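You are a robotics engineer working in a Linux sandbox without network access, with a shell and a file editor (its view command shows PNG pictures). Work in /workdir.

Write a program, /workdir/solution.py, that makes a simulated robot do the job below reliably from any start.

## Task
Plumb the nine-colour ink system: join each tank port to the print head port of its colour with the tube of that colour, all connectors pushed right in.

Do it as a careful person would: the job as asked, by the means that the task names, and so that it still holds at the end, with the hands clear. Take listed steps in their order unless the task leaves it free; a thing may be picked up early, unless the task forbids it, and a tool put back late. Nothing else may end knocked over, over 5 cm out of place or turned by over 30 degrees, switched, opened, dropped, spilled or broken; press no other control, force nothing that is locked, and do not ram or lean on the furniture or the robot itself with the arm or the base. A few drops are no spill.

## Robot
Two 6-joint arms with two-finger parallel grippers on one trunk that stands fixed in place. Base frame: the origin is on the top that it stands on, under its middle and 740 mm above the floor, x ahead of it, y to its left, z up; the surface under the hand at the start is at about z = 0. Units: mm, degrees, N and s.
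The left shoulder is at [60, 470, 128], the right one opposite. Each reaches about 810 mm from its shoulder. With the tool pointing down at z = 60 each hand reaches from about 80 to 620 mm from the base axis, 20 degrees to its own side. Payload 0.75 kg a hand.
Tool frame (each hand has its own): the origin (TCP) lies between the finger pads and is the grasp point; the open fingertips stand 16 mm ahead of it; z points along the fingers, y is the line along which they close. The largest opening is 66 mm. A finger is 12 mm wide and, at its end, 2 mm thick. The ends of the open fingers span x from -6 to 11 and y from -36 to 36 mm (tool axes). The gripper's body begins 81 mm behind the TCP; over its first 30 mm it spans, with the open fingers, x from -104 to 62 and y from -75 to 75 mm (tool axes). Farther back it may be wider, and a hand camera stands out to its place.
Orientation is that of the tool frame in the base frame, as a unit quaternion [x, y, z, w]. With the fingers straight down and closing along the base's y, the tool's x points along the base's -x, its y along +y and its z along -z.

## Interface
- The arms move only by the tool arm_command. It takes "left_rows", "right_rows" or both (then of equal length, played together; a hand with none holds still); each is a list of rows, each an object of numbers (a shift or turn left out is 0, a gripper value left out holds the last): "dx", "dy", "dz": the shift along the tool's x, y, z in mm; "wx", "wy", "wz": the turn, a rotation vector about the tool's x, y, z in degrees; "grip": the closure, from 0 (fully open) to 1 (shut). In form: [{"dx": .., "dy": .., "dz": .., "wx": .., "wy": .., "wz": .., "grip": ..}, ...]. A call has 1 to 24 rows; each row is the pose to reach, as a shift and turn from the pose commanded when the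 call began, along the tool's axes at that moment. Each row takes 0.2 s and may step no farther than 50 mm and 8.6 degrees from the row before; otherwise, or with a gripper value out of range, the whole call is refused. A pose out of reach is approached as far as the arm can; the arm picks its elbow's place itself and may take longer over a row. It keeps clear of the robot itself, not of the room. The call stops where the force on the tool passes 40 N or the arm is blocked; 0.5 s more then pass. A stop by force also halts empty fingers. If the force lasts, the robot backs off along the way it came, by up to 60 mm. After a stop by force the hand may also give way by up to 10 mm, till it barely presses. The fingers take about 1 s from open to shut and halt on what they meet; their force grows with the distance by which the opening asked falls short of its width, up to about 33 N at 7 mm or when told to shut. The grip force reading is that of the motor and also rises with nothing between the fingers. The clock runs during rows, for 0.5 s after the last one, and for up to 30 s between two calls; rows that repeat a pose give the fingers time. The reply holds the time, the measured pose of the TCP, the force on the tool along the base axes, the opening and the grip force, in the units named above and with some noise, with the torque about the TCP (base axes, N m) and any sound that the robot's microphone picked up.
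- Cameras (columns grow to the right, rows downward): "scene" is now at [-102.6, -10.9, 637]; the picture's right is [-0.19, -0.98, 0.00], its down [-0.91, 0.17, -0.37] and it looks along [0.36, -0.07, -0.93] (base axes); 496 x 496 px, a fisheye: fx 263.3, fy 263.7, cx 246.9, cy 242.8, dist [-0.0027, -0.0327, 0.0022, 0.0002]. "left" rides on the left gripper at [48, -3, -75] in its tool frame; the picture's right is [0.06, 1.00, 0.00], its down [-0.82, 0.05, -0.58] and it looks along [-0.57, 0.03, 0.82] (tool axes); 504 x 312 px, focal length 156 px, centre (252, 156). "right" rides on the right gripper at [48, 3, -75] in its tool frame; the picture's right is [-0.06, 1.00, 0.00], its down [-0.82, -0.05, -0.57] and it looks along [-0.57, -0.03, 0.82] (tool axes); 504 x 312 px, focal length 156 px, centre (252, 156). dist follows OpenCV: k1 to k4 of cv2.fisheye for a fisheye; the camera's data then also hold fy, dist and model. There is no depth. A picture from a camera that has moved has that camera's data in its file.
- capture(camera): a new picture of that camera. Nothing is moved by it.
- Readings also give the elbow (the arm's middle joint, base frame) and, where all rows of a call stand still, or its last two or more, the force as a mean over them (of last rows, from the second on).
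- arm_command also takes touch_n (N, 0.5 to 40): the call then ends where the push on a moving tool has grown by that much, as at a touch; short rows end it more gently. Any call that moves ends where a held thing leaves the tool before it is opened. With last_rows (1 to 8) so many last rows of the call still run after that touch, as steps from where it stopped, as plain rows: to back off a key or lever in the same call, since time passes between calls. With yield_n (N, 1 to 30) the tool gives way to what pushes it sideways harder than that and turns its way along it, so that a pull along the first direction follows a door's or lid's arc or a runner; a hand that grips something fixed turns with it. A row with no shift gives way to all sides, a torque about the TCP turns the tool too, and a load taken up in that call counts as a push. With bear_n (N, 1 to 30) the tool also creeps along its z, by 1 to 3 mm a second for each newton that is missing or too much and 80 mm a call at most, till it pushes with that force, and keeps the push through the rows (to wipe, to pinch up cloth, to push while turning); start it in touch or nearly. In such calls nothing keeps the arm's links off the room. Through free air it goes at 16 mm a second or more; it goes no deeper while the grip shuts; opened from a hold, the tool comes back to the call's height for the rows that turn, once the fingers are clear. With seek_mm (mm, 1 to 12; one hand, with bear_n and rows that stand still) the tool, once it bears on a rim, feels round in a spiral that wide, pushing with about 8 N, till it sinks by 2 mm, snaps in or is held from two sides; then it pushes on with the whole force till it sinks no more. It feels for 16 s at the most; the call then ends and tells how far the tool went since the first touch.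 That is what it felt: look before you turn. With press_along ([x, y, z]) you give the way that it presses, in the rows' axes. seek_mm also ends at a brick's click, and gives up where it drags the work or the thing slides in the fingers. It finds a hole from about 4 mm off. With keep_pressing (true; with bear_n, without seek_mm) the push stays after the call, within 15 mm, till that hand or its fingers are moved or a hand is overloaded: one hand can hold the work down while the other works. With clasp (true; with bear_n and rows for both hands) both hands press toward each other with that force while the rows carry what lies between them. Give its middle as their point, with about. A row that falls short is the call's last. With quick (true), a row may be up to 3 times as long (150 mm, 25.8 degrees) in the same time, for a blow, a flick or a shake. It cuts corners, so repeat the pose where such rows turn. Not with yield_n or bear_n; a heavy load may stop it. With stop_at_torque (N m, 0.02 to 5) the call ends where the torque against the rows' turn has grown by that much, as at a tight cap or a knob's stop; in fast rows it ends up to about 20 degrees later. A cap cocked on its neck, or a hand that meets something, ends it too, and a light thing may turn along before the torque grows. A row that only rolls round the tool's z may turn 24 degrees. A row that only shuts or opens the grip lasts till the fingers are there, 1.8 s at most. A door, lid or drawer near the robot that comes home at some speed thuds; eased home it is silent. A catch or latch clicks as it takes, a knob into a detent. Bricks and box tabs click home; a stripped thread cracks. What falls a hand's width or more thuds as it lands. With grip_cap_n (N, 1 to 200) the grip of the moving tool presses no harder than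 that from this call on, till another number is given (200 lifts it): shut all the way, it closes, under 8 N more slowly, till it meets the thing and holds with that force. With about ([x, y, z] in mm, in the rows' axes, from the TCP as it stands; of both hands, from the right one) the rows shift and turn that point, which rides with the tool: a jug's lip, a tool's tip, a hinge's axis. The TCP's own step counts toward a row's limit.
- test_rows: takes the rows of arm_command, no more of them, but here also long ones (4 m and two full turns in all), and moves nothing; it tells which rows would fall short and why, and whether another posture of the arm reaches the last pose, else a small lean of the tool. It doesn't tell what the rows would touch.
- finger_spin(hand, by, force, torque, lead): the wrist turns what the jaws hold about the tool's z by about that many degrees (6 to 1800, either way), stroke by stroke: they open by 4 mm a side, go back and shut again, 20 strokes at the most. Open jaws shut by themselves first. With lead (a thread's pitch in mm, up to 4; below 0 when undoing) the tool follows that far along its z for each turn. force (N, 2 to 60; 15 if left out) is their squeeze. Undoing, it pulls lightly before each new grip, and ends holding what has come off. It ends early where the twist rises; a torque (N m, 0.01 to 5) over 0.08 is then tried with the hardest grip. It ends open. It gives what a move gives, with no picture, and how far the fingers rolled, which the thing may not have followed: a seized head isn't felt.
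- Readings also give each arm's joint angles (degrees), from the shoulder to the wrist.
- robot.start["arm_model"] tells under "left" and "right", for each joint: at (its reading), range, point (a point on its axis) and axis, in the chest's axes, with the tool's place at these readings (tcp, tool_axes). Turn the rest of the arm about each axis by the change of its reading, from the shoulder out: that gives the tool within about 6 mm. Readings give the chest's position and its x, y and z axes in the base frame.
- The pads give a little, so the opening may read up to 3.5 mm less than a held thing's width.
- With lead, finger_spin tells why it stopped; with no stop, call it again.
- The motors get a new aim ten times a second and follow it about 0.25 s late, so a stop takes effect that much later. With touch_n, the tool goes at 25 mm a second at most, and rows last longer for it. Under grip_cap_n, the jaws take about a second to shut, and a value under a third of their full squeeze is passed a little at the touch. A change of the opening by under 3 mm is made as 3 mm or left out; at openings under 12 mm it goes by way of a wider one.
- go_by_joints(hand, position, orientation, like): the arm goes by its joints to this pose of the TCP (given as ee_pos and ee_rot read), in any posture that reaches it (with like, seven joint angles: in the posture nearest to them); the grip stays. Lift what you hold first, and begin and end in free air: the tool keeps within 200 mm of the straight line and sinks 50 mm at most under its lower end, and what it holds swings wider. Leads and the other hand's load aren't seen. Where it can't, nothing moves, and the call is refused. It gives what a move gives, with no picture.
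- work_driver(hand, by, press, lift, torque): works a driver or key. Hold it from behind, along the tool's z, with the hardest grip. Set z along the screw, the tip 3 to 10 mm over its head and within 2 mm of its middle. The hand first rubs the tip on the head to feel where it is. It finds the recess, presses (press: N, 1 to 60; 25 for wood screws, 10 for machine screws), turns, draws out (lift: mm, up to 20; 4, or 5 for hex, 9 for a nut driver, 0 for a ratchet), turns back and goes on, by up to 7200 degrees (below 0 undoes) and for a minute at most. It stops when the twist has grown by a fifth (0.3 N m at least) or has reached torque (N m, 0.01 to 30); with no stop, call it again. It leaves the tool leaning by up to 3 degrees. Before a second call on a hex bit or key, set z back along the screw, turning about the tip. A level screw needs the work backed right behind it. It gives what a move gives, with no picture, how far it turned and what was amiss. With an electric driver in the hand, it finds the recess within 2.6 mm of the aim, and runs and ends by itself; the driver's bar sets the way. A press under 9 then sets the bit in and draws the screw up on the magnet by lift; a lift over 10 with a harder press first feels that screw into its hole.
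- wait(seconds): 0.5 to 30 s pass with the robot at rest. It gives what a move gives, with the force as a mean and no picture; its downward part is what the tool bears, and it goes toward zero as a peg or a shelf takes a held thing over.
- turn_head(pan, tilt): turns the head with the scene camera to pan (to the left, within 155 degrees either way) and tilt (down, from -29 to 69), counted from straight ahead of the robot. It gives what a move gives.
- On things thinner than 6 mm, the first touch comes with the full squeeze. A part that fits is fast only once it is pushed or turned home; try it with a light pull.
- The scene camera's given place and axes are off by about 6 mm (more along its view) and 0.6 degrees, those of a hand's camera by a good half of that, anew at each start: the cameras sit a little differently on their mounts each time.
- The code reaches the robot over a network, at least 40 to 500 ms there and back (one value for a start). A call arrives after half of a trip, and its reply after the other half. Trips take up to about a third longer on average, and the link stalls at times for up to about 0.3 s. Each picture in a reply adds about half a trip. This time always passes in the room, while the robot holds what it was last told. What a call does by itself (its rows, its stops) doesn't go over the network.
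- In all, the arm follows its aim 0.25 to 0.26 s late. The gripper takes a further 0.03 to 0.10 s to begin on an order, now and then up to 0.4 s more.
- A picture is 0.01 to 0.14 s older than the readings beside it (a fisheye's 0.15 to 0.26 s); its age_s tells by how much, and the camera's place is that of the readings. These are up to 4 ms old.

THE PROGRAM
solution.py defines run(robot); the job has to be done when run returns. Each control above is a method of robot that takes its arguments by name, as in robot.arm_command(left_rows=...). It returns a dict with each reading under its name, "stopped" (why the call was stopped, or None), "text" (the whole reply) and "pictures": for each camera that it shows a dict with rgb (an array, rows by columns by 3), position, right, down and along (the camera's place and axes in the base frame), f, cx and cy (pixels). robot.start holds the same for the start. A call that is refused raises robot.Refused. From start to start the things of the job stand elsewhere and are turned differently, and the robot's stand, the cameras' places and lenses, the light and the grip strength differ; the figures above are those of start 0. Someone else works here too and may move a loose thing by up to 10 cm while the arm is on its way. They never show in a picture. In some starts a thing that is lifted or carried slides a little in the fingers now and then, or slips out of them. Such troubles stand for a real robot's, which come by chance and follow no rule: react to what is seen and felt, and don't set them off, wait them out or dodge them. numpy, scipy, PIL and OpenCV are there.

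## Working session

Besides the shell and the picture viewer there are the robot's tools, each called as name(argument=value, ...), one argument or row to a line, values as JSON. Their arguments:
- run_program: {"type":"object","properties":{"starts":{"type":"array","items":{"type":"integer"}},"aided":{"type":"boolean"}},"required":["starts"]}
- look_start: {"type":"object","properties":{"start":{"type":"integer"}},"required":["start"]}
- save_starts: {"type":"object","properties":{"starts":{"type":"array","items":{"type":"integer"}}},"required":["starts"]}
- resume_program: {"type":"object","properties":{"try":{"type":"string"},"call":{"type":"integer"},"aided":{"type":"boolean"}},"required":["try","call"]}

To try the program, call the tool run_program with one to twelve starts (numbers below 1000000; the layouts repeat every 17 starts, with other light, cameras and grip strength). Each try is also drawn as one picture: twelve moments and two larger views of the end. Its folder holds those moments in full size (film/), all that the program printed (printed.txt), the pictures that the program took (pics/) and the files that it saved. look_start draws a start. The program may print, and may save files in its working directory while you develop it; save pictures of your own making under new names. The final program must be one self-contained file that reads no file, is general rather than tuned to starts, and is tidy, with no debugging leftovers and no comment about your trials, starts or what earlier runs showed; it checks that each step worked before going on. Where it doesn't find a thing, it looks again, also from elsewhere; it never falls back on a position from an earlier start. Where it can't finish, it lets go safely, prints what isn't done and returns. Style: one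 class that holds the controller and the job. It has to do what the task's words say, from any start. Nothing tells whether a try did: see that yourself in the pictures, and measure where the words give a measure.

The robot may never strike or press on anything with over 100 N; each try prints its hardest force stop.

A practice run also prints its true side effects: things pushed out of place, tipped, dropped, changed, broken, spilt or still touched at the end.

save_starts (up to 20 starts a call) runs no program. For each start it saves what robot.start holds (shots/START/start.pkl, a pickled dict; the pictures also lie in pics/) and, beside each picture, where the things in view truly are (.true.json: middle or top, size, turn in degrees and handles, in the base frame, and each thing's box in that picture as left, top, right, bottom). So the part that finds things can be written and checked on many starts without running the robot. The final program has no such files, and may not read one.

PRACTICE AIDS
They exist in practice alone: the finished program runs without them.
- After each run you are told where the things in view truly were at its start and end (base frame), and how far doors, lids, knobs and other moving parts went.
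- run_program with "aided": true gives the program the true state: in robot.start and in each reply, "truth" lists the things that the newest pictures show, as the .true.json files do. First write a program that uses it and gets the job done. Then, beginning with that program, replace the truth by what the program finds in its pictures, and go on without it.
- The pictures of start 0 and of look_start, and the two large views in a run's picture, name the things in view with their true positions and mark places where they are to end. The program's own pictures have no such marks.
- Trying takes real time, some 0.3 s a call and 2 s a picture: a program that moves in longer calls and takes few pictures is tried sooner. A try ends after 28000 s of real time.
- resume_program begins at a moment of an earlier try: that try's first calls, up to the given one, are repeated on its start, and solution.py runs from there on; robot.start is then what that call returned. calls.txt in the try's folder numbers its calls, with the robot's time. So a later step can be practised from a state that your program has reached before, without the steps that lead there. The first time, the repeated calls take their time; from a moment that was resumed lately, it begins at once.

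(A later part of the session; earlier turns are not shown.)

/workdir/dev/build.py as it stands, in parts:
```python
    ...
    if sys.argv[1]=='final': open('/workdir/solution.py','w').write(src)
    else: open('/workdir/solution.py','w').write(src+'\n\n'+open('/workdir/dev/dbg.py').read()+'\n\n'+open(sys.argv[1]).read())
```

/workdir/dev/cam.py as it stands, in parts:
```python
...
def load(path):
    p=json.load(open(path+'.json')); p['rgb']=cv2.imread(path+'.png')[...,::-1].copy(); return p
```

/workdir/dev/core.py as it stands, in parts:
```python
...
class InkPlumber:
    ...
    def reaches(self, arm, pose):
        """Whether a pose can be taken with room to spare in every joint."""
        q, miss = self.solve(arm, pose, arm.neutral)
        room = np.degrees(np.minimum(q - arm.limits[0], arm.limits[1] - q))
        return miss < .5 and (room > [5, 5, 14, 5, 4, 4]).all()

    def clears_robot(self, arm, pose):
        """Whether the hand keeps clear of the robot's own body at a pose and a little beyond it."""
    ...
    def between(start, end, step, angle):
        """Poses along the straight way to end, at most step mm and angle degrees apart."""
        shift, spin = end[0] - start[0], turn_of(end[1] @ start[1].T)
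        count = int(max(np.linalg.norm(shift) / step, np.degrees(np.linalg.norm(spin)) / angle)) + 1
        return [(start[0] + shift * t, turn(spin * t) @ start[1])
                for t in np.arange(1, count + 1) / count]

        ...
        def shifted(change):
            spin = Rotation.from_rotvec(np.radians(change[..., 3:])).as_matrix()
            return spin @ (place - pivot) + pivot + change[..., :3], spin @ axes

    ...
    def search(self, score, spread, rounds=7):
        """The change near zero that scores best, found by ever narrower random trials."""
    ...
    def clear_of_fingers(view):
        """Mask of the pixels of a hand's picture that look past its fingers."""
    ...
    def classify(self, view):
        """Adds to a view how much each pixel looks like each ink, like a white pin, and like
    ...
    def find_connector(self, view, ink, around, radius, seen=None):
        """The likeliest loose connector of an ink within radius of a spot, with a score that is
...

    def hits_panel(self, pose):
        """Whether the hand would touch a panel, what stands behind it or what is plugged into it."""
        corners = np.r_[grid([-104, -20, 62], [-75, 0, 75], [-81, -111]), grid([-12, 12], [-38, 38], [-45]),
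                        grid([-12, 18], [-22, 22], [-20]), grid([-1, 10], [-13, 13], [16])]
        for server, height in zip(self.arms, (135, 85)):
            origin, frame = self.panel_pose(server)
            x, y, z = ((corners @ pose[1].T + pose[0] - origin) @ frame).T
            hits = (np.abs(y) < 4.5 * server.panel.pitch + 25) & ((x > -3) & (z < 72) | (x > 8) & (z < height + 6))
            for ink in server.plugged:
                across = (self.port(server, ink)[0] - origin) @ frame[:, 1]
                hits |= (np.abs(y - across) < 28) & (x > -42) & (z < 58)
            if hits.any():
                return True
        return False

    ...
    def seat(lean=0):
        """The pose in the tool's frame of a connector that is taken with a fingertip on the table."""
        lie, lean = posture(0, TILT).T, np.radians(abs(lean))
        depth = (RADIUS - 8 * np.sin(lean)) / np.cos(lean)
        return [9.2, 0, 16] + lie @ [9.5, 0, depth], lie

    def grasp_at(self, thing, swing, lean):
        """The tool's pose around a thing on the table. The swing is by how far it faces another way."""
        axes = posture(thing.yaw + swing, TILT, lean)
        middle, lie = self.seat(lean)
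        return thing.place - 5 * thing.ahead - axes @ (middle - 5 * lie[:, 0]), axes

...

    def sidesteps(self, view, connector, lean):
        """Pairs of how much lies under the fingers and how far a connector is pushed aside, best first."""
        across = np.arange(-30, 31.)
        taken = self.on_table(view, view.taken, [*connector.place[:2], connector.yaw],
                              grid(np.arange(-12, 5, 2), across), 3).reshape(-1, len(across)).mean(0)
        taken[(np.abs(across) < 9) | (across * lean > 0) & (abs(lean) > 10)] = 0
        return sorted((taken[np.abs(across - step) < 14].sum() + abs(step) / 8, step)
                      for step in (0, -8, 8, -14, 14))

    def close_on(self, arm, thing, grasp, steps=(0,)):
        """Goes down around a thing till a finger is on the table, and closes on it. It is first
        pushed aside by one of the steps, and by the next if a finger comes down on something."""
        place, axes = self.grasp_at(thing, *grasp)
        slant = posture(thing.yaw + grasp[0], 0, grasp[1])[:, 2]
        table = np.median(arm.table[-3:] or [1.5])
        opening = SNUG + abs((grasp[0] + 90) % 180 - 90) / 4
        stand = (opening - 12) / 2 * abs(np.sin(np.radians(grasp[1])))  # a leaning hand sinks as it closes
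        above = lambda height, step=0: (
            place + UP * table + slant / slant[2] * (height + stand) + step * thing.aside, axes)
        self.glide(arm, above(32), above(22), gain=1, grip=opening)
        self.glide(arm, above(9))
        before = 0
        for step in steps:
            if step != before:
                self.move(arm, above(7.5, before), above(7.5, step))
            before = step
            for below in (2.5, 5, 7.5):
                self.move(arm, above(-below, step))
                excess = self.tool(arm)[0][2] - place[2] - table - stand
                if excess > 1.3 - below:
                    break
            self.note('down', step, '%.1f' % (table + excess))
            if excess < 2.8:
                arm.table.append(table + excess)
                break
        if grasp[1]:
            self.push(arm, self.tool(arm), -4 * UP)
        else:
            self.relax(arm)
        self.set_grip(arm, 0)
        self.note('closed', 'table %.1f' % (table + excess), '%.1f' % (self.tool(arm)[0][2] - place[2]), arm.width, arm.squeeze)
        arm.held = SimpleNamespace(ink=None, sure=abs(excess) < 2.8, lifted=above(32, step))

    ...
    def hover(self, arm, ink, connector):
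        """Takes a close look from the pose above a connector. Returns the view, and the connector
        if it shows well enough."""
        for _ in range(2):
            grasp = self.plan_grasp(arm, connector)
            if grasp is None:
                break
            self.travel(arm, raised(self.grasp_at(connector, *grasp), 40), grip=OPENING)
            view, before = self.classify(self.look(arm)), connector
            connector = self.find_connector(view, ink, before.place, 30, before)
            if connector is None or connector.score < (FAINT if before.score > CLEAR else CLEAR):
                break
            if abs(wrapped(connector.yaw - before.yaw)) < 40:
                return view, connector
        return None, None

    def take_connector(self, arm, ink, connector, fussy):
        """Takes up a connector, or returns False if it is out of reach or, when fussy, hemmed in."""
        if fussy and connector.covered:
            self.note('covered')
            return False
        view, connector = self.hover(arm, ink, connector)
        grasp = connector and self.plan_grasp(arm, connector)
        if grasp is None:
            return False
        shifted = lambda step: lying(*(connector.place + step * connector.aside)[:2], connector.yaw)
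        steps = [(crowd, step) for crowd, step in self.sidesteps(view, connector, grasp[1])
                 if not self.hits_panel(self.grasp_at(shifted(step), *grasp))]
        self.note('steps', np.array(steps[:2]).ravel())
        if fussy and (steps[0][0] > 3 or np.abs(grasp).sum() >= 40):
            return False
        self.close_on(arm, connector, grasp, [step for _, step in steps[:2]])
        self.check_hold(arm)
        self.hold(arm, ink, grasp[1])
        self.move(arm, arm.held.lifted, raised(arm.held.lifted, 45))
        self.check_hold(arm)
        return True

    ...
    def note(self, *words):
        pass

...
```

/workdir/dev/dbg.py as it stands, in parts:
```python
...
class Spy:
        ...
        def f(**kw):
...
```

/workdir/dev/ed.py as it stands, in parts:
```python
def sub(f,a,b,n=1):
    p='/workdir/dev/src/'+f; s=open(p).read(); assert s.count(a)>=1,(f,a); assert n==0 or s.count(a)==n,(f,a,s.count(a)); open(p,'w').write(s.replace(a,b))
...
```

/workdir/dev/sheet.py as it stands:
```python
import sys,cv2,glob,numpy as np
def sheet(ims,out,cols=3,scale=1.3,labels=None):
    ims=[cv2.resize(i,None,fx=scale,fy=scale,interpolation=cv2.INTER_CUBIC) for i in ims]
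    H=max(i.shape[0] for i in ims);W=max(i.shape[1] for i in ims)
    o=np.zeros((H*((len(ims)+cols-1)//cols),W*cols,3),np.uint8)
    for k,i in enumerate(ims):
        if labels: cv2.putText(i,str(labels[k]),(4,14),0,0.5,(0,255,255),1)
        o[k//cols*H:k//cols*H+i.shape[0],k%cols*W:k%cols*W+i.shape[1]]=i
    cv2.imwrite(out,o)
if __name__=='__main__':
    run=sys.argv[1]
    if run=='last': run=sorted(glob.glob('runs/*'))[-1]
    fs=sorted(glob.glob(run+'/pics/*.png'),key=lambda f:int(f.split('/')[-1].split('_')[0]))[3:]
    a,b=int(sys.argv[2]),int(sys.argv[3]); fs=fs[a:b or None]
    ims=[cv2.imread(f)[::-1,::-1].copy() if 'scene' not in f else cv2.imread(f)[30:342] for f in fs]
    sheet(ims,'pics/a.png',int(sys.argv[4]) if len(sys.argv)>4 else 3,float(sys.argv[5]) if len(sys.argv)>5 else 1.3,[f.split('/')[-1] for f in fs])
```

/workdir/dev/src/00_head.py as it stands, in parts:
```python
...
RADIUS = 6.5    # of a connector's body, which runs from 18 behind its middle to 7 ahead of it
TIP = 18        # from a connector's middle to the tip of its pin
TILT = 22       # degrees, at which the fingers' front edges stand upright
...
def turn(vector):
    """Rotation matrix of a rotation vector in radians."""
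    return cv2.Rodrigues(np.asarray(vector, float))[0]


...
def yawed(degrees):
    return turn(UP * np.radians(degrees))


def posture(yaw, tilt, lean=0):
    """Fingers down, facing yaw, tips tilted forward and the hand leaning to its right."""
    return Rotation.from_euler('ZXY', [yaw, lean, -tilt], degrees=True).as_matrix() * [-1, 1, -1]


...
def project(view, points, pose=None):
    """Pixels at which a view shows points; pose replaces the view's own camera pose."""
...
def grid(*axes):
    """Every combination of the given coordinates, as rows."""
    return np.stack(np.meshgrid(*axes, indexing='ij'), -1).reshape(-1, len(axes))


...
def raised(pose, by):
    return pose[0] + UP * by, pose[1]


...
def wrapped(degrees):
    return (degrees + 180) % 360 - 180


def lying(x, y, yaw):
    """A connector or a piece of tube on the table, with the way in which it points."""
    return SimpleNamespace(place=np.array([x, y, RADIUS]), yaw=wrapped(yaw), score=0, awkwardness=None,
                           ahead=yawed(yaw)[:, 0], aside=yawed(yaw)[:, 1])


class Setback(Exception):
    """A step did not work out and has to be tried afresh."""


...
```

```bash
cd /workdir/dev; cat src/60_plug.py src/70_job.py
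```

```text
    # ---------------------------------------------------------------- plugging in

    @staticmethod
    def held_points(held, points, change=None):
        """Points of the held connector in the tool's frame. A change is its shift along,
        across and up, and the degrees by which its pin points up and to the left."""
        change = (held.change if change is None else change)[..., None, :]
        along, across, up = np.moveaxis(np.asarray(points, float) + [4.5, 0, 0], -1, 0)
        pitch, yaw = np.radians(change[..., 3]), np.radians(change[..., 4])
        local = np.stack([along * np.cos(pitch) - up * np.sin(pitch) - 4.5, across + along * yaw,
                          along * np.sin(pitch) + up * np.cos(pitch)], -1) + change[..., :3]
        return held.seat[0] + local @ held.seat[1].T

    def measure_held(self, view):
        """Finds how the connector sits in the fingers from its pin and the outline of its rear."""
        arm, held = view.arm, view.arm.held
        tool = self.true_chain(arm, view.q)
        camera = tool[1].T @ (view.pose[0] - tool[0]), tool[1].T @ view.pose[1]
        logs = np.log(cv2.GaussianBlur(view.image, (0, 0), .6) + 6)
        lacking = np.log(1.1 / RGB[held.ink])
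        white = logs @ (lacking / lacking.sum()).astype(np.float32)
        pin = np.r_[grid([0], [-1.2, 0, 1.2], [0]), grid([0], [-1.2, 1.2], [-2.6, 2.6]),
                    grid([0], [-3.8, 3.8], [0])] + [12.3, 0, 4.3]
        angles = np.radians(np.r_[np.linspace(-60, -10, 5), np.linspace(190, 240, 5)])
        rim = np.c_[0 * angles, np.cos(angles), np.sin(angles)]
        at = lambda image, points, changes: sample(
            image, project(view, self.held_points(held, points, changes), camera))

        def evidence(changes):
            levels = at(white, pin, changes)[..., 0]
            inner, outer = (at(logs, rim * radius - [14.3, 0, 0], changes) for radius in (5.2, 7.3))
            edge = np.linalg.norm(outer - inner, axis=-1)
            return levels[:, :3].mean(1) - levels[:, 3:].mean(1), np.sqrt(edge).mean(1)

        spread = np.array([2.5, .5, .5, 1.5, 1.5])

        def score(changes):
            blob, edge = evidence(changes)
            return 30 * np.log(np.maximum(blob, 0) + .1) + 30 * np.log(edge) - 2 * np.log1p((changes / spread) ** 2 / 3).sum(1)

        held.change = self.search(score, spread * [1, 1.5, 2, 2, 1], 9)
        held.evidence = [value[0] for value in evidence(held.change[None])]

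    def measure_port(self, view, ink):
        """The true middle of a port, where the picture shows its dark hole in a light ring."""
        place, axes = self.port(view.arm, ink)
        angles = np.linspace(0, 2 * np.pi, 20, endpoint=False)
        circle = np.c_[0 * angles, np.cos(angles), np.sin(angles)]
        logs = np.log(cv2.GaussianBlur(view.image.mean(-1), (0, 0), .6) + 10)

        def score(shifts):
            middles = np.c_[0 * shifts[:, 0], shifts][:, None]
            ring, hole = (sample(logs, project(view, place + (middles + circle * radius) @ axes.T))[..., 0]
                          for radius in (3.5, 2.1))
            return np.tanh(ring - hole).mean(1)

        shifts = grid(*[np.arange(-4, 4.1, .4)] * 2)
        shift = shifts[score(shifts).argmax()]
        shift = shift + self.search(lambda trials: score(shift + trials), [.3, .3], 3)
        self.hole = shift, score(shift[None])[0]
        return place + axes @ [0, *shift] if score(shift[None])[0] > .25 and np.abs(shift).max() < 2.5 else place

    def tip_at(self, arm, port):
        """Where the held pin's tip is in a port's frame."""
        place, axes = self.tool(arm)
        return (place + axes @ self.held_points(arm.held, [[TIP, 0, 0]])[0] - port.place) @ port.axes

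    def facing(self, arm, port, depth, side=0, up=0):
        """The tool's pose that puts the pin's tip at a place in a port's frame."""
        axes = port.axes @ posture(0, np.clip(TILT - arm.held.change[3], 15, 34), port.lean)
        tip = self.held_points(arm.held, [[TIP, 0, 0]])[0]
        return port.place + port.axes @ [depth, side, up] - axes @ tip, axes

    def take_aim(self, arm, port):
        """Looks at the pin and the port from close by."""
        self.glide(arm, self.facing(arm, port, -14))
        self.check_hold(arm)
        view = self.look(arm)
        self.sight_panel(view, NAMES[arm.held.ink], (1.5, .7))
        self.measure_held(view)
        port.place = self.measure_port(view, arm.held.ink)

    def feel_depth(self, arm, port):
        """Touches the panel above the port with the pin. That tells how far the pin is from the
        camera, which no picture can."""
        self.glide(arm, self.facing(arm, port, -12, up=11))
        for depth in np.arange(-9, 10, 1.5):
            self.move(arm, self.facing(arm, port, depth, up=11))
            reached = self.tip_at(arm, port)[0]
            self.note('feel', depth, self.tip_at(arm, port), arm.force)
            if depth - reached > 1.8:
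                break
        self.move(arm, self.facing(arm, port, reached - 23, up=5))
        if abs(reached) > 5.5:
            self.note('felt', '%.1f' % reached)
            raise Setback('its connector sits badly in the fingers')
        middle, lie = arm.held.seat
        ray = self.held_points(arm.held, [[TIP, 0, 0]])[0] - arm.mount[0]
        arm.held.seat, arm.held.sure = (middle - ray / (ray @ lie[:, 0]) * (reached - .3), lie), True
        self.note('felt', '%.1f' % reached)
        self.move(arm, self.facing(arm, port, -21))

    def press(self, arm, port, forces):
        """Pushes along the port with growing forces, till the connector snaps in."""
        across = self.tip_at(arm, port)[1:]
        for force in forces:
            if arm.snapped:
                break
            pose = self.facing(arm, port, self.tip_at(arm, port)[0] + 1, *across)
            reply = self.push(arm, pose, force * port.axes[:, 0])
            self.note('push', force, self.tip_at(arm, port), arm.force, arm.snapped)
            if reply['stopped'] or self.tip_at(arm, port)[0] > 15:
                break

    def insert(self, arm, port, side, up, most):
        """Sets the pin into the hole and, if it enters, pushes with up to most newtons."""
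        self.glide(arm, self.facing(arm, port, -7.5, side, up))
        for depth in (-4, -2.5):
            miss = self.glide(arm, self.facing(arm, port, depth, side, up)) @ port.axes
            self.note('before', self.tip_at(arm, port))
            if np.linalg.norm(miss[1:]) < .6 or miss[0] > 1.6:
                break
        if np.linalg.norm(miss[1:]) > 2:
            return
        self.move(arm, self.facing(arm, port, 2, side, up))
        self.note('tap', self.tip_at(arm, port), arm.force)
        depths = [self.tip_at(arm, port)[0]]
        for force in (6, 11):
            self.press(arm, port, [force])
            depths.append(self.tip_at(arm, port)[0])
        if min(depths[1] + .9, depths[0] + 2.5) < depths[2] < 15:
            self.press(arm, port, range(15, most + 1, 4))
        self.relax(arm)

    def approach(self, arm, ink):
        """A port, with the least lean of the hand at which the arm can push into it."""
        place, axes = self.port(arm, ink)
        port = SimpleNamespace(place=place, axes=axes, lean=0)
        while abs(port.lean) < 45 and not self.reaches(arm, self.facing(arm, port, 22, up=5)):
            port.lean -= 5 * arm.side
        port.slant = axes @ posture(0, 0, port.lean)[:, 2]
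        return port

    def leave(self, arm, port):
        """Opens just enough to clear the connector and its neighbours, and lifts the hand away."""
        arm.held = None
        self.set_grip(arm, SNUG + 1)
        place, axes = self.tool(arm)
        self.move(arm, *((place - rise * port.slant - back * port.axes[:, 0], axes)
                         for rise, back in ((25, 4), (65, 20))), hold=0)

    def plug(self, arm, ink):
        """Carries the held connector to its port, pushes it home and lets go of it."""
        port = self.approach(arm, ink)
        self.travel(arm, self.facing(arm, port, -32, up=25), self.facing(arm, port, -32))
        self.glide(arm, self.facing(arm, port, -23), gain=1)
        aside = 1.3 * yawed(self.random.uniform(0, 360))[:2, 0]
        arm.snapped = False
        for attempt, offset in enumerate((0, 0, 1, -1)):
            trim = arm.trim
            self.take_aim(arm, port)
            if not arm.held.sure or attempt == 0 and (np.abs(arm.held.change) > [5, 2, 2, 4, 4]).any():
                self.feel_depth(arm, port)
                self.take_aim(arm, port)
            slid = arm.held.change[0] + (arm.held.seat[0] - self.seat()[0]) @ arm.held.seat[1][:, 0]
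            if slid < -6 or (np.abs(arm.held.change) > [9, 4, 3, 10, 9]).any():
                raise Setback('its connector sits badly in the fingers')
            self.insert(arm, port, *(offset * aside), 31 if attempt else 23)
            if arm.snapped:
                arm.plugged.add(ink)
                self.note('plugged')
                self.leave(arm, port)
                return
            arm.trim, arm.held.sure = trim, attempt > 0
            self.move(arm, self.facing(arm, port, -23))
        raise Setback('its pin does not go into the port')

    def reseat(self, arm, ink):
        """Takes hold of whatever is in a port and pushes it. Tells whether the port was found empty,
        or its connector loose."""
        arm.held, arm.snapped = SimpleNamespace(), False
        self.hold(arm, ink)
        port = self.approach(arm, ink)
        pose = self.facing(arm, port, 7)
        over = lambda rise: (pose[0] - rise * port.slant, pose[1])
        try:
            self.travel(arm, over(60), grip=SNUG + 1)
            self.glide(arm, over(35), over(22), gain=1)
            self.glide(arm, pose)
            self.set_grip(arm, 0)
            self.note('reseat', NAMES[ink], arm.width)
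            if arm.width < 9:
                if ink in arm.plugged:
                    arm.plugged.remove(ink)
                    arm.known[ink] = lying(*(port.place - 60 * port.axes[:, 0])[:2], arm.panel.guess[2])
                return True
            self.press(arm, port, (11, 17, 23))
            self.relax(arm)
            arm.plugged.add(ink)
            return arm.snapped
        finally:
            self.leave(arm, port)

    def note(self, *words):
        pass

    # ---------------------------------------------------------------- the job

    def prepare(self):
        """Finds the panels, calibrates each arm at its own, and notes where the connectors lie."""
        for pan, tilt in ((15, 50), (5, 56), (24, 44)):
            self.robot.turn_head(pan=pan, tilt=tilt)
            self.robot.wait(seconds=.5)
            self.left.panel, self.right.panel = self.find_panels(self.look())
            with suppress(Setback):
                if min(arm.panel.score for arm in self.arms) > 12:
                    for arm in self.arms:
                        self.calibrate(arm)
                        self.survey(arm)
                    return
            for arm in self.arms:
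                self.park(arm)
        raise Setback('the panels are not to be seen')

    def park(self, arm):
        pose = np.array([320, 100 + 330 * arm.side, 200]), posture(0, 0)
        try:
            self.travel(arm, pose)
        except Setback:
            self.anchor(arm, self.solve(arm, pose, arm.neutral)[0])

    def dragged(self, arm, ink):
        """Where the other end of a tube is likely to lie once the arm has plugged in its own."""
        far = self.other(arm).known[ink]
        span = np.linalg.norm(self.port(arm, ink)[0] - far.place)
        inward = max(span - 520, 0) + .3 * min(span - 500, 0)
        return lying(far.place[0], far.place[1] + arm.side * inward, far.yaw)

    def foresee(self, ink, done):
        """A tube's two connectors and its rough course, once the ends marked in done are plugged in."""
        ends = []
        for arm, plugged, opposite in zip(self.arms, done, done[::-1]):
            if plugged:
                place, axes = self.port(arm, ink)
                ends.append(lying(*(place - 13 * axes[:, 0])[:2], arm.panel.guess[2]))
            elif opposite and ink not in self.other(arm).plugged:
                ends.append(self.dragged(self.other(arm), ink))
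            else:
                ends.append(arm.known[ink])
        first, last = (end.place for end in ends)
        bow = np.sqrt(max(TUBE ** 2 - (first - last) @ (first - last), 100 ** 2)) / 2
        second, third = (end.place - bow * end.ahead for end in ends)
        t = np.linspace(0, 1, 80)[:, None]
        return ends, (1 - t) ** 3 * first + 3 * t * (1 - t) * ((1 - t) * second + t * third) + t ** 3 * last

    @staticmethod
    def cover(connector, course, done):
        """How much a tube's course is in the way of the fingers at a loose connector, from 0 to 1."""
        gap = np.linalg.norm(course - connector.place + 5 * connector.ahead, axis=1).min()
        return np.exp(-(gap / 35) ** 2) if any(done) else .3 * np.exp(-(gap / 15) ** 2)

    def overhead(self, ink, connector):
        """How much the other tubes that are plugged in are likely to be in the way at a connector."""
        stages = {tube: [tube in arm.plugged for arm in self.arms] for tube in range(9) if tube != ink}
        return max((self.cover(connector, self.foresee(tube, done)[1], done)
                    for tube, done in stages.items() if any(done)), default=0)

    def choose_end(self, candidates):
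        """The end to plug in next, so that in all the tubes come to lie over loose ends the least.
        A table has an axis for each tube, along which none, one, the other or both ends are in."""
        stages = (0, 0), (1, 0), (0, 1), (1, 1)
        now = [(ink in self.left.plugged) + 2 * (ink in self.right.plugged) for ink in range(9)]
        tubes = [[self.foresee(ink, done) for done in stages] for ink in range(9)]
        along = lambda ink, values: np.float32(values).reshape(np.where(np.arange(9) == ink, 4, 1))
        ahead = [np.mean([end.place[0] for end in tube[0][0]]) for tube in tubes]
        moves = {}
        for side, arm in enumerate(self.arms):
            for ink in set(range(9)) - arm.plugged:
                first, second = (tubes[ink][stage][0][side] for stage in (0, 2 - side))
                span = np.linalg.norm(self.port(arm, ink)[0] - tubes[ink][0][0][1 - side].place)
                alone = along(ink, [1, 0, 0, 0])
                cost = (alone * abs(span - 510) / 600
                        + along(ink, np.arange(4) == now[ink]) * self.awkwardness(arm, ink))
                for tube in set(range(9)) - {ink}:
                    before, after = (along(tube, [self.cover(end, course, done) for (_, course), done
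                                                  in zip(tubes[tube], stages)]) for end in (first, second))
                    waiting = along(tube, [1, 0, 0, 0]) * max(0, ahead[tube] - ahead[ink]) / 1000
                    covered = (alone * before + (1 - alone) * after) * (2.5 if ink in SHADES else 1)
                    cost = cost + covered + waiting + along(tube, [0, .02, .02, 0])
                moves[side, ink] = cost.astype(np.float32)
        rest = np.full([4] * 9, np.inf, np.float32)
        rest[(3,) * 9] = 0
        total = lambda side, ink: moves[side, ink] + rest.take(np.arange(4) | 1 << side, ink)
        for _ in moves:
            for move in moves:
                rest = np.minimum(rest, total(*move))
        side, ink = min(candidates, key=lambda move: total(*move)[tuple(now)])
        self.note('plan', '%.2f' % total(side, ink)[tuple(now)], '%.2f' % moves[side, ink][tuple(now)])
        return side, ink

    def awkwardness(self, arm, ink):
        """From 0 for a connector that can be taken straight from behind to .6 for one out of reach."""
        connector = arm.known[ink]
        if connector.awkwardness is None:
            grasp = self.plan_grasp(arm, connector)
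            connector.awkwardness = .6 if grasp is None else (np.abs(grasp).sum() / 80) ** 2
        return connector.awkwardness

    def connect(self, arm, ink):
        """Plugs in the arm's end of a tube, and takes it up afresh if that goes wrong."""
        other = self.other(arm)
        for _ in range(3):
            try:
                arm.overview = self.look_down(arm, (320, 100 + 330 * arm.side))
                self.fetch(arm, ink)
                self.plug(arm, ink)
                other.known[ink] = self.dragged(arm, ink)
                break
            except Setback as setback:
                self.note('SETBACK', setback)
                self.troubles[arm.name, ink] = str(setback)
                self.let_go(arm)
                arm.anchored = False
                if ink in arm.plugged or self.pops:
                    break
        else:
            with suppress(Setback):
                self.reseat(arm, ink)  # it may have stayed in the port when it slipped
        self.park(arm)

    def mend(self):
        """After the sound of a connector coming loose, tries them, starting where the hand was."""
        while self.pops:
            where = self.pops.pop()
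            ports = sorted(((arm, ink) for arm in self.arms for ink in arm.plugged),
                           key=lambda port: np.linalg.norm(self.port(*port)[0] - where))
            for arm, ink in ports:
                loose = False
                with suppress(Setback):
                    loose = self.reseat(arm, ink)
                self.park(arm)
                if loose:
                    break

    def plug_all(self):
        """Works through the ends. One that fails waits for the others, and has four turns in all."""
        turns = np.zeros((2, 9), int)
        while True:
            ends = [(side, ink) for side, arm in enumerate(self.arms) for ink in range(9)
                    if ink not in arm.plugged and turns[side, ink] < 4]
            if not ends:
                return
            fewest = min(turns[end] // 2 for end in ends)
            side, ink = self.choose_end([end for end in ends if turns[end] // 2 == fewest])
            turns[side, ink] += 1
            self.connect(self.arms[side], ink)
            self.mend()

    def do_job(self):
        try:
            self.prepare()
            self.plug_all()
        except Exception as trouble:
            print('Cannot go on:', trouble)
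            self.note('CRASH', __import__('traceback').format_exc())
            for arm in self.arms:
                self.let_go(arm)
        missing = [(arm, ink) for arm in self.arms for ink in range(9) if ink not in arm.plugged]
        for arm, ink in missing:
            print(f'Not done: the {NAMES[ink]} tube is not in its {arm.serves} port;',
                  self.troubles.get((arm.name, ink), 'it was not reached'))
        if not missing:
            print('All nine tubes are plugged in at both ends.')


def run(robot):
    InkPlumber(robot).do_job()
```

```bash
cd /workdir/dev; cat > t47.py <<'E'
from vw import *
H=pickle.load(open('hover.pkl','rb')); R=pickle.load(open('hover_fit.pkl','rb'))
N=[i for i,r in enumerate(R) if r and H[i]['next'] and (np.abs(H[i]['next'].change)<[6,2,1,4,4]).all() and abs(r[0][3])<7]
np.set_printoptions(precision=2,suppress=True)
for dull in (0,1):
    X=np.array([np.r_[R[i][0],R[i][3],H[i]['next'].change[[0,3]]] for i in N if (H[i]['ink']<2)==dull]); print(len(X)); print(np.percentile(X,[1,5,25,50,75,95,99],0))
    for nm,e in (('old',0*X[:,0]),('new',X[:,4]),('sil',X[:,4]+X[:,0])):
        d=X[:,5]-e; print(nm,'mean %.2f sd %.2f'%(d.mean(),d.std()))
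E
python3 t47.py; cat dbg.py full.py; cat ed.py; ls /workdir; ls /workdir/runs 2>/dev/null | tail -20
```

```text
365
[[-2.81 -0.57 -2.85 -5.4   0.2  -3.49 -2.46]
 [-2.07 -0.39 -2.04 -3.73  0.36 -2.59 -1.55]
 [-1.43 -0.16 -0.83 -1.83  0.91 -0.93 -0.58]
 [-0.82  0.01 -0.04 -0.6   1.71  0.02 -0.13]
 [-0.37  0.21  0.71  1.01  2.3   1.13  0.34]
 [ 0.08  0.47  1.78  3.38  3.12  2.64  1.44]
 [ 0.27  0.76  2.89  4.75  3.45  3.82  2.25]]
old mean 0.08 sd 1.60
new mean -1.61 sd 1.53
sil mean -0.71 sd 1.55
104
[[-3.55 -0.54 -2.27 -6.68 -0.05 -4.2  -2.18]
 [-2.57 -0.39 -1.85 -4.62  0.11 -2.69 -1.2 ]
 [-1.15 -0.13 -0.78 -1.99  0.44 -1.41 -0.42]
 [-0.59  0.05  0.2  -0.96  0.82 -0.26 -0.01]
 [-0.16  0.22  0.81 -0.18  1.59  0.82  0.42]
 [ 0.36  0.53  2.18  1.91  2.84  2.14  1.24]
 [ 0.48  0.79  5.07  4.81  3.36  2.74  1.82]]
old mean -0.35 sd 1.50
new mean -1.44 sd 1.52
sil mean -0.65 sd 1.60
import pickle, time, traceback, copy
np.set_printoptions(precision=1, suppress=True, linewidth=220)
def say(*a): print(*a, file=open('notes.txt', 'a'))
class Spy:
    def __init__(s, robot):
        s.r = robot; s.start = robot.start; s.Refused = robot.Refused; s.n = 0; s.last = robot.start; s.truth = robot.start.get('truth')
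    def __getattr__(s, name):
        def f(**kw):
            t = time.time(); r = getattr(s.r, name)(**kw); s.n += 1
            if 'clock' in r: s.last = r
            if r.get('truth'): s.truth = r['truth']
            o = {k: (len(v) if 'rows' in k else v) for k, v in kw.items()}
            extra = ' | '.join(l for l in r['text'].split('\n') if not l.startswith(('clock', 'left_', 'right_', 'stops so far', 'chest', 'head pan', 'truth', 'left joints', 'right joints'))) if name != 'capture' else ''
            say('#%d' % s.n, name, o, 't', r.get('clock'), 'real %.1f' % (time.time()-t), extra[:400])
            if extra and name == 'arm_command' and extra != 'heard: snap': say('>', s.n, 'TEXT', extra[:300])
            return r
        return f
class Dev(InkPlumber):
    def __init__(s, robot, path=None):
        s.kept = []; s.stage = ''; s.ink = None
        if path: s.robot = Spy(robot); s.restore('/workdir/runs/'+path)
        else: super().__init__(Spy(robot))
    def command(s, arm, aims, grip=None, **kw):
        q0 = arm.q; r = super().command(arm, aims, grip, **kw)
        rec = dict(n=s.robot.n, arm=arm.name, q0=q0, q=arm.q, aim=s.solve(arm, aims[-1], arm.q, s.chain)[0], rows=len(aims), t=r['clock'], stopped=r['stopped'], w=arm.width, stage=s.stage,
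                   W=np.r_[r[arm.name+'_wrist_force'], r[arm.name+'_torque']], known=arm.anchored)
        pickle.dump(rec, open('rec.pkl', 'ab')); return r
    def note(s, *a): say('>', s.robot.n, *a)
    def move(s, arm, *poses, **kw):
        r = super().move(arm, *poses, **kw)
        p, R = s.tool(arm)
        say('   ', arm.name, 'at', p, 'err', p-poses[-1][0], np.degrees(turn_of(R@poses[-1][1].T)), 'F', arm.force, 'w', arm.width, 'way', arm.way.astype(int), 'trim', arm.trim)
        return r
    def look(s, arm=None):
        v = super().look(arm)
        import sys
        a = arm and copy.deepcopy(SimpleNamespace(**{k: x for k, x in vars(arm).items() if k not in ('sightings', 'overview')}))
        s.kept.append(dict(vars(v), arm=a, image=cv2.imencode('.png', v.image.astype(np.uint8))[1], n=s.robot.n, tool=arm and s.tool(arm), truth=s.robot.truth, by=sys._getframe(1).f_code.co_name, ink=s.ink, stage=s.stage))
        return v
    def sight_panel(s, view, label, *a, **k):
        ok = super().sight_panel(view, label, *a, **k)
        if ok: f = view.arm.sightings[label]; say('    sight', f.support, f.change, view.arm.errors)
        else: s.note('sight failed')
        return ok
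    def find_connector(s, view, ink, around, radius, *a, **k):
        c = super().find_connector(view, ink, around, radius, *a, **k)
        s.kept[-1].setdefault('found', []).append((ink, copy.deepcopy(c), around, radius))
        if s.stage: s.note('found', radius, c and '%.2f %d %d %d' % (c.score, *c.place[:2], c.yaw))
        return c
    def plan_grasp(s, *a, **k):
        o = super().plan_grasp(*a, **k)
        if s.stage and (o is None or o[:2] != [0, 0]): s.note('grasp', o)
        return o
    def measure_held(s, view, *a, **k):
        r = super().measure_held(view, *a, **k); h = view.arm.held
        s.kept[-1]['held'] = copy.deepcopy(h); s.kept[-1]['pose'] = view.pose
        s.note('held', h.change, np.round(100*np.array(h.evidence)).astype(int)); return r
    def measure_port(s, view, ink):
        r = super().measure_port(view, ink); s.kept[-1]['port'] = (r, s.port(view.arm, ink)[1]); s.note('hole', s.hole[0], '%.2f' % s.hole[1]); return r
    def trace_tube(s, view, *a):
        r = super().trace_tube(view, *a); s.kept[-1]['path'] = r; return r
    def connect(s, arm, ink, *a, **k):
        s.dump(); s.ink = ink; s.stage = 'c'; s.note('=====', arm.name, NAMES[ink], 't', s.robot.last['clock'])
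        r = super().connect(arm, ink, *a, **k); s.save(); s.stage = ''; return r
    def state(s): return {k: v for k, v in vars(s).items() if k not in ('robot', 'kept', 'overview')}
    def dump(s, name=None):
        keep = [a.overview for a in s.arms]
        for a in s.arms: a.overview = None
        pickle.dump((s.state(), s.robot.n), open('state%s.pkl' % (s.robot.n if name is None else name), 'wb'))
        for a, o in zip(s.arms, keep): a.overview = o
    def restore(s, path):
        st, n = pickle.load(open(path, 'rb')); vars(s).update(st); s.robot.n = n
        for a in s.arms:
            vars(a).setdefault('serves', a.name)
        vars(s).setdefault('pops', []); vars(s).setdefault('troubles', {})
    def save(s): pickle.dump(s.kept, open('views.pkl', 'wb'))
    def finish(s): s.save(); s.dump('')
def guarded(d, f):
    try: f(d)
    except Exception: traceback.print_exc(); say(traceback.format_exc())
    d.finish()
def run(robot): guarded(Dev(robot), Dev.do_job)
def sub(f,a,b,n=1):
    p='/workdir/dev/src/'+f; s=open(p).read(); assert s.count(a)>=1,(f,a); assert n==0 or s.count(a)==n,(f,a,s.count(a)); open(p,'w').write(s.replace(a,b))
def between(f,a,b,new):
    p='/workdir/dev/src/'+f; s=open(p).read(); i=s.index(a); j=s.index(b,i) if b else len(s); open(p,'w').write(s[:i]+new+s[j:])
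dev
pics
runs
shots
solution.py
start0
024_start9
025_start18
025_start19
025_start20
025_start21
025_start22
025_start23
025_start25
025_start27
025_start29
025_start30
025_start31
025_start33
026_start29
027_start35
027_start36
027_start37
027_start38
027_start39
027_start40
```

```bash
cd /workdir/dev; cat > edit1.py <<'E'
from ed import *
between('00_head.py','def lying(','class Setback','''def lying(x, y, yaw, pitch=0):
    """A connector or a piece of tube on the table, with the way in which it points."""
    axes = yawed(yaw) @ turn([0, -np.radians(pitch), 0])
    height = (np.array([[18, RADIUS], [-7, RADIUS], [-TIP, 2.3]]) @ axes[2, ::2]).max()
    return SimpleNamespace(place=np.array([x, y, height]), yaw=wrapped(yaw), pitch=pitch,
                           ahead=axes[:, 0], aside=axes[:, 1], score=0, awkwardness=None)


''')
sub('40_find.py','''    def trace_tube(''','''    def fit_outline(self, view, ink, connector):
        """A connector as its outline shows it from close by. A kink in its tube may hold it aslant."""
        corner = np.int32(project(view, connector.place)) - 45
        cut = lambda image: cv2.getRectSubPix(image.astype(np.float32), (91, 91), (corner + 45.).tolist())
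        foreign = view.inks[..., [other for other in range(2, 9) if other != ink]].max(-1)
        shown = cut(np.minimum(1 - foreign, self.clear_of_fingers(view)))
        pin, body = (cut(view.inks[..., layers].max(-1)) - .45 * shown for layers in ([1, -1], [ink]))
        angles = (np.arange(8) + .5) * np.pi / 4
        rims = np.array([[along, radius * np.cos(angle), radius * np.sin(angle)] for along, radius
                         in ((17.5, 2.1), (6.5, 2.1), (6.5, 6.1), (-17, 6.1)) for angle in angles])
        placed = lambda changes: changes[..., :2] @ [connector.ahead, connector.aside] + connector.place

        def score(changes):
            turns = Rotation.from_euler('ZY', changes[:, 2:] * [1, -1] + [connector.yaw, 0], degrees=True)
            points = rims @ turns.as_matrix().transpose(0, 2, 1) + placed(changes)[:, None]
            points[..., 2] += .8 - points[..., 2].min(1, keepdims=True)
            merit = -.6 * np.abs(changes[:, 3])
            for i, pixels in enumerate(np.int32(16 * (project(view, points) - corner))):
                parts = np.zeros(shown.shape, np.uint8)
                for label, part in enumerate(np.split(pixels, 2), 1):
                    cv2.fillConvexPoly(parts, cv2.convexHull(part), label, shift=4)
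                merit[i] += 2 * pin[parts == 1].sum() + body[parts == 2].sum()
            return merit

        change = self.search(score, [5, 1.5, 4, 15], 6)
        self.note('outline', change)
        return lying(*placed(change)[:2], connector.yaw + change[2], change[3] * (abs(change[3]) > 7))

    def trace_tube(''')
sub('50_grasp.py','''    def hits_panel(self, pose):
        """Whether the hand would touch a panel, what stands behind it or what is plugged into it."""''','''    def hits_panel(self, pose):
        """Whether the hand would touch a panel, what stands behind it or what is plugged into it."""''')
between('50_grasp.py','    def grasp_at(','    def sidesteps','''    def grasp_at(self, thing, swing, lean, pitch=0):
        """The tool's pose around a thing on the table. The swing is by how far it faces another way."""
        axes = posture(thing.yaw + swing, TILT + pitch, lean)
        middle, lie = self.seat(lean)
        return thing.place - 5 * thing.ahead - axes @ (middle - 5 * lie[:, 0]), axes

    def can_grasp(self, arm, thing, grasp):
        pose = self.grasp_at(thing, *grasp)
        clearance = (grid([62], [-75, 75], [-81]) @ pose[1][2]).min() + pose[0][2]
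        return (clearance > 18 and not self.hits_panel(pose) and self.reaches(arm, pose)
                and self.reaches(arm, raised(pose, 40)) and self.clears_robot(arm, pose))

    def plan_grasp(self, arm, connector):
        """The straightest swing, lean and pitch with which a connector can be taken from behind, if any."""
        pitch = np.clip(connector.pitch, -24, 20)
        grasps = grid([0, -8, 8, -16, 16, -24, 24], np.arange(-24, 25, 6), np.unique([0, pitch / 2, pitch]))
        grasps = grasps[(np.abs(grasps - [0, 0, pitch]) @ [1, 1, 3]).argsort(kind='stable')].tolist()
        return next((grasp for grasp in grasps if self.can_grasp(arm, connector, grasp)), None)

''')
sub('50_grasp.py','''            for below in (2.5, 5, 7.5):''','''            for below in (0,) if thing.pitch else (2.5, 5, 7.5):''')
sub('50_grasp.py','''            if excess < 2.8:
                arm.table.append(table + excess)
                break
        if grasp[1]:''','''            if excess < 2.8:
                break
        touched = excess < 2.8 and not thing.pitch
        if touched:
            arm.table.append(table + excess)
        if grasp[1]:''')
sub('50_grasp.py','sure=abs(excess) < 2.8,','sure=touched and excess > -2.8,')
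sub('50_grasp.py','''        """Goes down around a thing till a finger is on the table, and closes on it. It is first
        pushed aside''','''        """Goes down around a thing, if flat till a finger is on the table, and closes on it. It is first
        pushed aside''')
sub('50_grasp.py','''                return view, connector
''','''                return view, self.fit_outline(view, ink, connector)
''')
sub('50_grasp.py','np.abs(grasp).sum() >= 40','np.abs(grasp[:2]).sum() >= 40')
sub('50_grasp.py','''lying(*(connector.place + step * connector.aside)[:2], connector.yaw)
        steps = [(crowd, step) for crowd, step in self.sidesteps(view, connector, grasp[1])
                 if not self.hits_panel(self.grasp_at(shifted(step), *grasp))]''','''XX''')
sub('50_grasp.py','''        shifted = lambda step: XX''','''        place, axes = self.grasp_at(connector, *grasp)
        steps = [(crowd, step) for crowd, step in self.sidesteps(view, connector, grasp[1])
                 if not self.hits_panel((place + step * connector.aside, axes))]''')
sub('60_plug.py','15, 34)','15, 38)')
E
python3 edit1.py; sed -i 's/o\[:2\] != \[0, 0\]/any(o)/' dbg.py; python3 - <<'E'
import re
p='/workdir/dev/dbg.py'; s=open(p).read()
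s=s.replace("""            vars(a).setdefault('serves', a.name)
""","""            a.anchored = False
            for k in a.known.values(): vars(k).setdefault('pitch', 0)
""")
open(p,'w').write(s)
E
python3 build.py full.py; python3 -c "
import core,numpy as np
for p in (0,10,20,-10,-20): l=core.lying(0,0,30,p); print(p,l.place,l.ahead,l.aside)
"; cat s.py
```

```text
0 [0.  0.  6.5] [0.8660254 0.5       0.       ] [-0.5        0.8660254  0.       ]
10 [0.         0.         9.52691759] [0.85286853 0.49240388 0.17364818] [-0.5        0.8660254  0.       ]
20 [ 0.          0.         12.26436461] [0.81379768 0.46984631 0.34202014] [-0.5        0.8660254  0.       ]
-10 [0.         0.         7.61678764] [ 0.85286853  0.49240388 -0.17364818] [-0.5        0.8660254  0.       ]
-20 [0.         0.         8.50214304] [ 0.81379768  0.46984631 -0.34202014] [-0.5        0.8660254  0.       ]
import sys,re,glob
# s.py glob [all] : one line per connection
allc=len(sys.argv)>2 and sys.argv[2]=='all'
for r in sorted(glob.glob('/workdir/runs/'+sys.argv[1]),key=lambda r:(r.split('_start')[0],int(r.split('start')[1]))):
    L=[l.strip()[2:] for l in open(r+'/notes.txt') if l.startswith('> ')]
    C=[];cur=None
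    for l in L:
        n,l=l.split(' ',1); l=re.sub(r'\s+',' ',l).replace('[ ','[').replace(' ]',']')
        if l.startswith('====='): w=l.split(); cur=dict(name=w[1][0].upper()+' '+w[2],n=n,ev=[],bad=False,ok=False,taps=0); C.append(cur); continue
        if cur is None:
            if not l.startswith('TEXT stops'): print('   pre',n,l[:100])
            continue
        ev=cur['ev']; w=l.split()
        if l.startswith('found'):
            if w[1]=='30': ev.append('@%s(%s)'%(n,' '.join(w[2:])))
            elif w[2]=='None' or float(w[2])<.6: ev.append('look(%s)'%' '.join(w[2:]))
        elif l.startswith('grasp'):
            g='g'+l[6:].replace(', 22]',']').replace(' ','').replace('.0','')
            if ev and ev[-1].startswith('@'): ev.append(g)
        elif l.startswith('closed'): ev.append('t%s'%w[w.index('table')+1]+('/'+w[3] if len(w)>5 and ev[-1].startswith(('g','d')) else '')+('' if 11.3<float(w[-2])<12.8 else ' w'+w[-2]))
        elif l.startswith('held'):
            v=re.findall(r'-?[\d.]+',l); ev.append('h(%s %s %s)'%(v[0],v[2],v[3]))
        elif l.startswith('hole'):
            if float(w[-1])<.25: ev.append('nohole')
        elif l.startswith('tap'): cur['taps']+=1; ev.append('tap'+re.findall(r'-?[\d.]+',l)[0])
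        elif l.startswith('push'):
            v=re.findall(r'-?[\d.]+',l)
            if l.endswith('True'): ev.append('SNAP%s:%s'%(v[0],v[1])); cur['ok']=True; cur['snap']=(float(v[0]),float(v[1]))
            elif v[0] in('11','27','32'): ev.append('p%s:%s'%(v[0],v[1]))
        elif l.startswith('SETBACK'): ev.append('!%s %s!'%(n,l[8:])); cur['bad']=True
        elif l.startswith('TEXT'):
            t=re.sub(r'stops so far: \d+, the hardest at \d+ N ?\|? ?','',l[5:]).replace('heard: snap','').strip(' |')
            if t: ev.append('<%s %s>'%(n,t[:70])); cur['bad']=True
        elif l.startswith('plugged'): cur['ok']=True; cur.setdefault('snap',(0,0))
        elif l.startswith(('before','lean','plan')): pass
        elif l.startswith('steps'):
            v=[float(x) for x in re.findall(r'-?[\d.]+',l)]
            if v[1] or v[0]>1: ev.append('st(%.1f %d)'%(v[0],v[1]))
        elif l.startswith('down'): cur['downs']=cur.get('downs',0)+1; ev.append('d%s:%s'%(w[1],w[2])) if float(w[2])>4.5 or w[1]!='0' else 0
        elif l.startswith(('feel ','sight failed')): pass
        elif l.startswith('felt'): ev.append('felt'+w[1]); cur['bad']=True
        else: ev.append('%s:%s'%(n,l[:80])); cur['bad']=True
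    good=[c for c in C if c['ok'] and not c['bad'] and c['taps']==1]
    done={c['name'] for c in C if c['ok']}
    print('##',r.split('/')[-1],'done',len(done),'clean',len(good),'snap depth',' '.join('%s%.1f'%(c['name'][0],c['snap'][1]) for c in good) if allc else '')
    for c in C:
        if c not in good or (len(sys.argv)>2 and sys.argv[2]=='full'): print(c['n'],c['name'],' '.join(c['ev']))
```

```bash
cd /workdir/dev; python3 - <<'E'
p='s.py'; s=open(p).read()
s=s.replace("""        elif l.startswith(('feel ',""","""        elif l.startswith('outline'):
            v=float(re.findall(r'-?[\\d.]+',l)[3])
            if abs(v)>7: ev.append('PITCH%+d'%v); cur['bad']=True
        elif l.startswith(('feel ',""")
open(p,'w').write(s)
E
cat > t48.py <<'E'
from vw import *
H=pickle.load(open('hover.pkl','rb')); R=pickle.load(open('hover_fit.pkl','rb'))
class P(InkPlumber):
    def __init__(s): s.random=np.random.default_rng(0)
import time
for i in [i for i,r in enumerate(R) if r and abs(r[0][3])>7][:12]+list(range(5)):
    v=SimpleNamespace(**H[i]); v.image=cv2.imdecode(v.image,1).astype(np.float32); p=P(); p.classify(v)
    p.may_lie_at=lambda view,ink,spots: np.ones(spots.shape[:-1],bool)
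    b=v.before; b=lying(*b.place[:2],b.yaw); b.score=1.2
    c=p.find_connector(v,v.ink,b.place,30,b); t=time.time(); f=p.fit_outline(v,v.ink,c)
    print(i,np.round(R[i][0],1),np.round(f.place-c.place,1),round(f.pitch,1),round(time.time()-t,2))
E
python3 t48.py
```

```text
0 [-3.4  0.2 -0.1  9.7] [ 0.1 -3.4  2.9] 9.7 0.21
11 [-1.7 -0.3  0.7  7.1] [-0.1  1.7  2.2] 7.1 0.18
59 [-3.3  0.2 -0.3  9.4] [ 0.  -3.3  2.9] 9.4 0.2
94 [-0.8  0.4 -0.3 -8.7] [-0.6  0.6  1. ] -8.7 0.19
109 [-11.7   0.5  -6.9  16.5] [-6.4 -9.9  4.8] 16.5 0.2
112 [ -5.8  -0.2  -5.3 -23.2] [-2.3 -5.4  2.7] -23.2 0.19
125 [ -4.9  -0.5  -6.1 -20.1] [-2.  -4.5  2. ] -20.1 0.19
126 [ -5.2   0.   -3.4 -19.6] [-5.  -1.6  2. ] -19.6 0.19
127 [ -3.6   0.6  -4.3 -19. ] [-3.4 -1.2  1.9] -19.0 0.2
128 [ -3.4   0.2  -5.8 -19.2] [-3.1 -1.5  1.9] -19.2 0.19
129 [ -4.4   0.   -6.3 -19.4] [-4.  -1.9  2. ] -19.4 0.19
130 [ -4.3  -0.3  -1.8 -20. ] [-4.1 -1.4  2. ] -20.0 0.2
0 [-3.4  0.2 -0.1  9.7] [ 0.1 -3.4  2.9] 9.7 0.19
1 [-1.2 -0.3  1.1  0.9] [-0.2 -1.3  0. ] 0.0 0.19
2 [-0.5  0.1  0.8 -0.5] [-0.1 -0.5  0. ] -0.0 0.19
3 [-0.5 -0.1 -2.2  1.5] [-0.1  0.5  0. ] 0.0 0.18
4 [-0.2  0.1 -0.8 -1. ] [ 0.1  0.2 -0. ] -0.0 0.19
```

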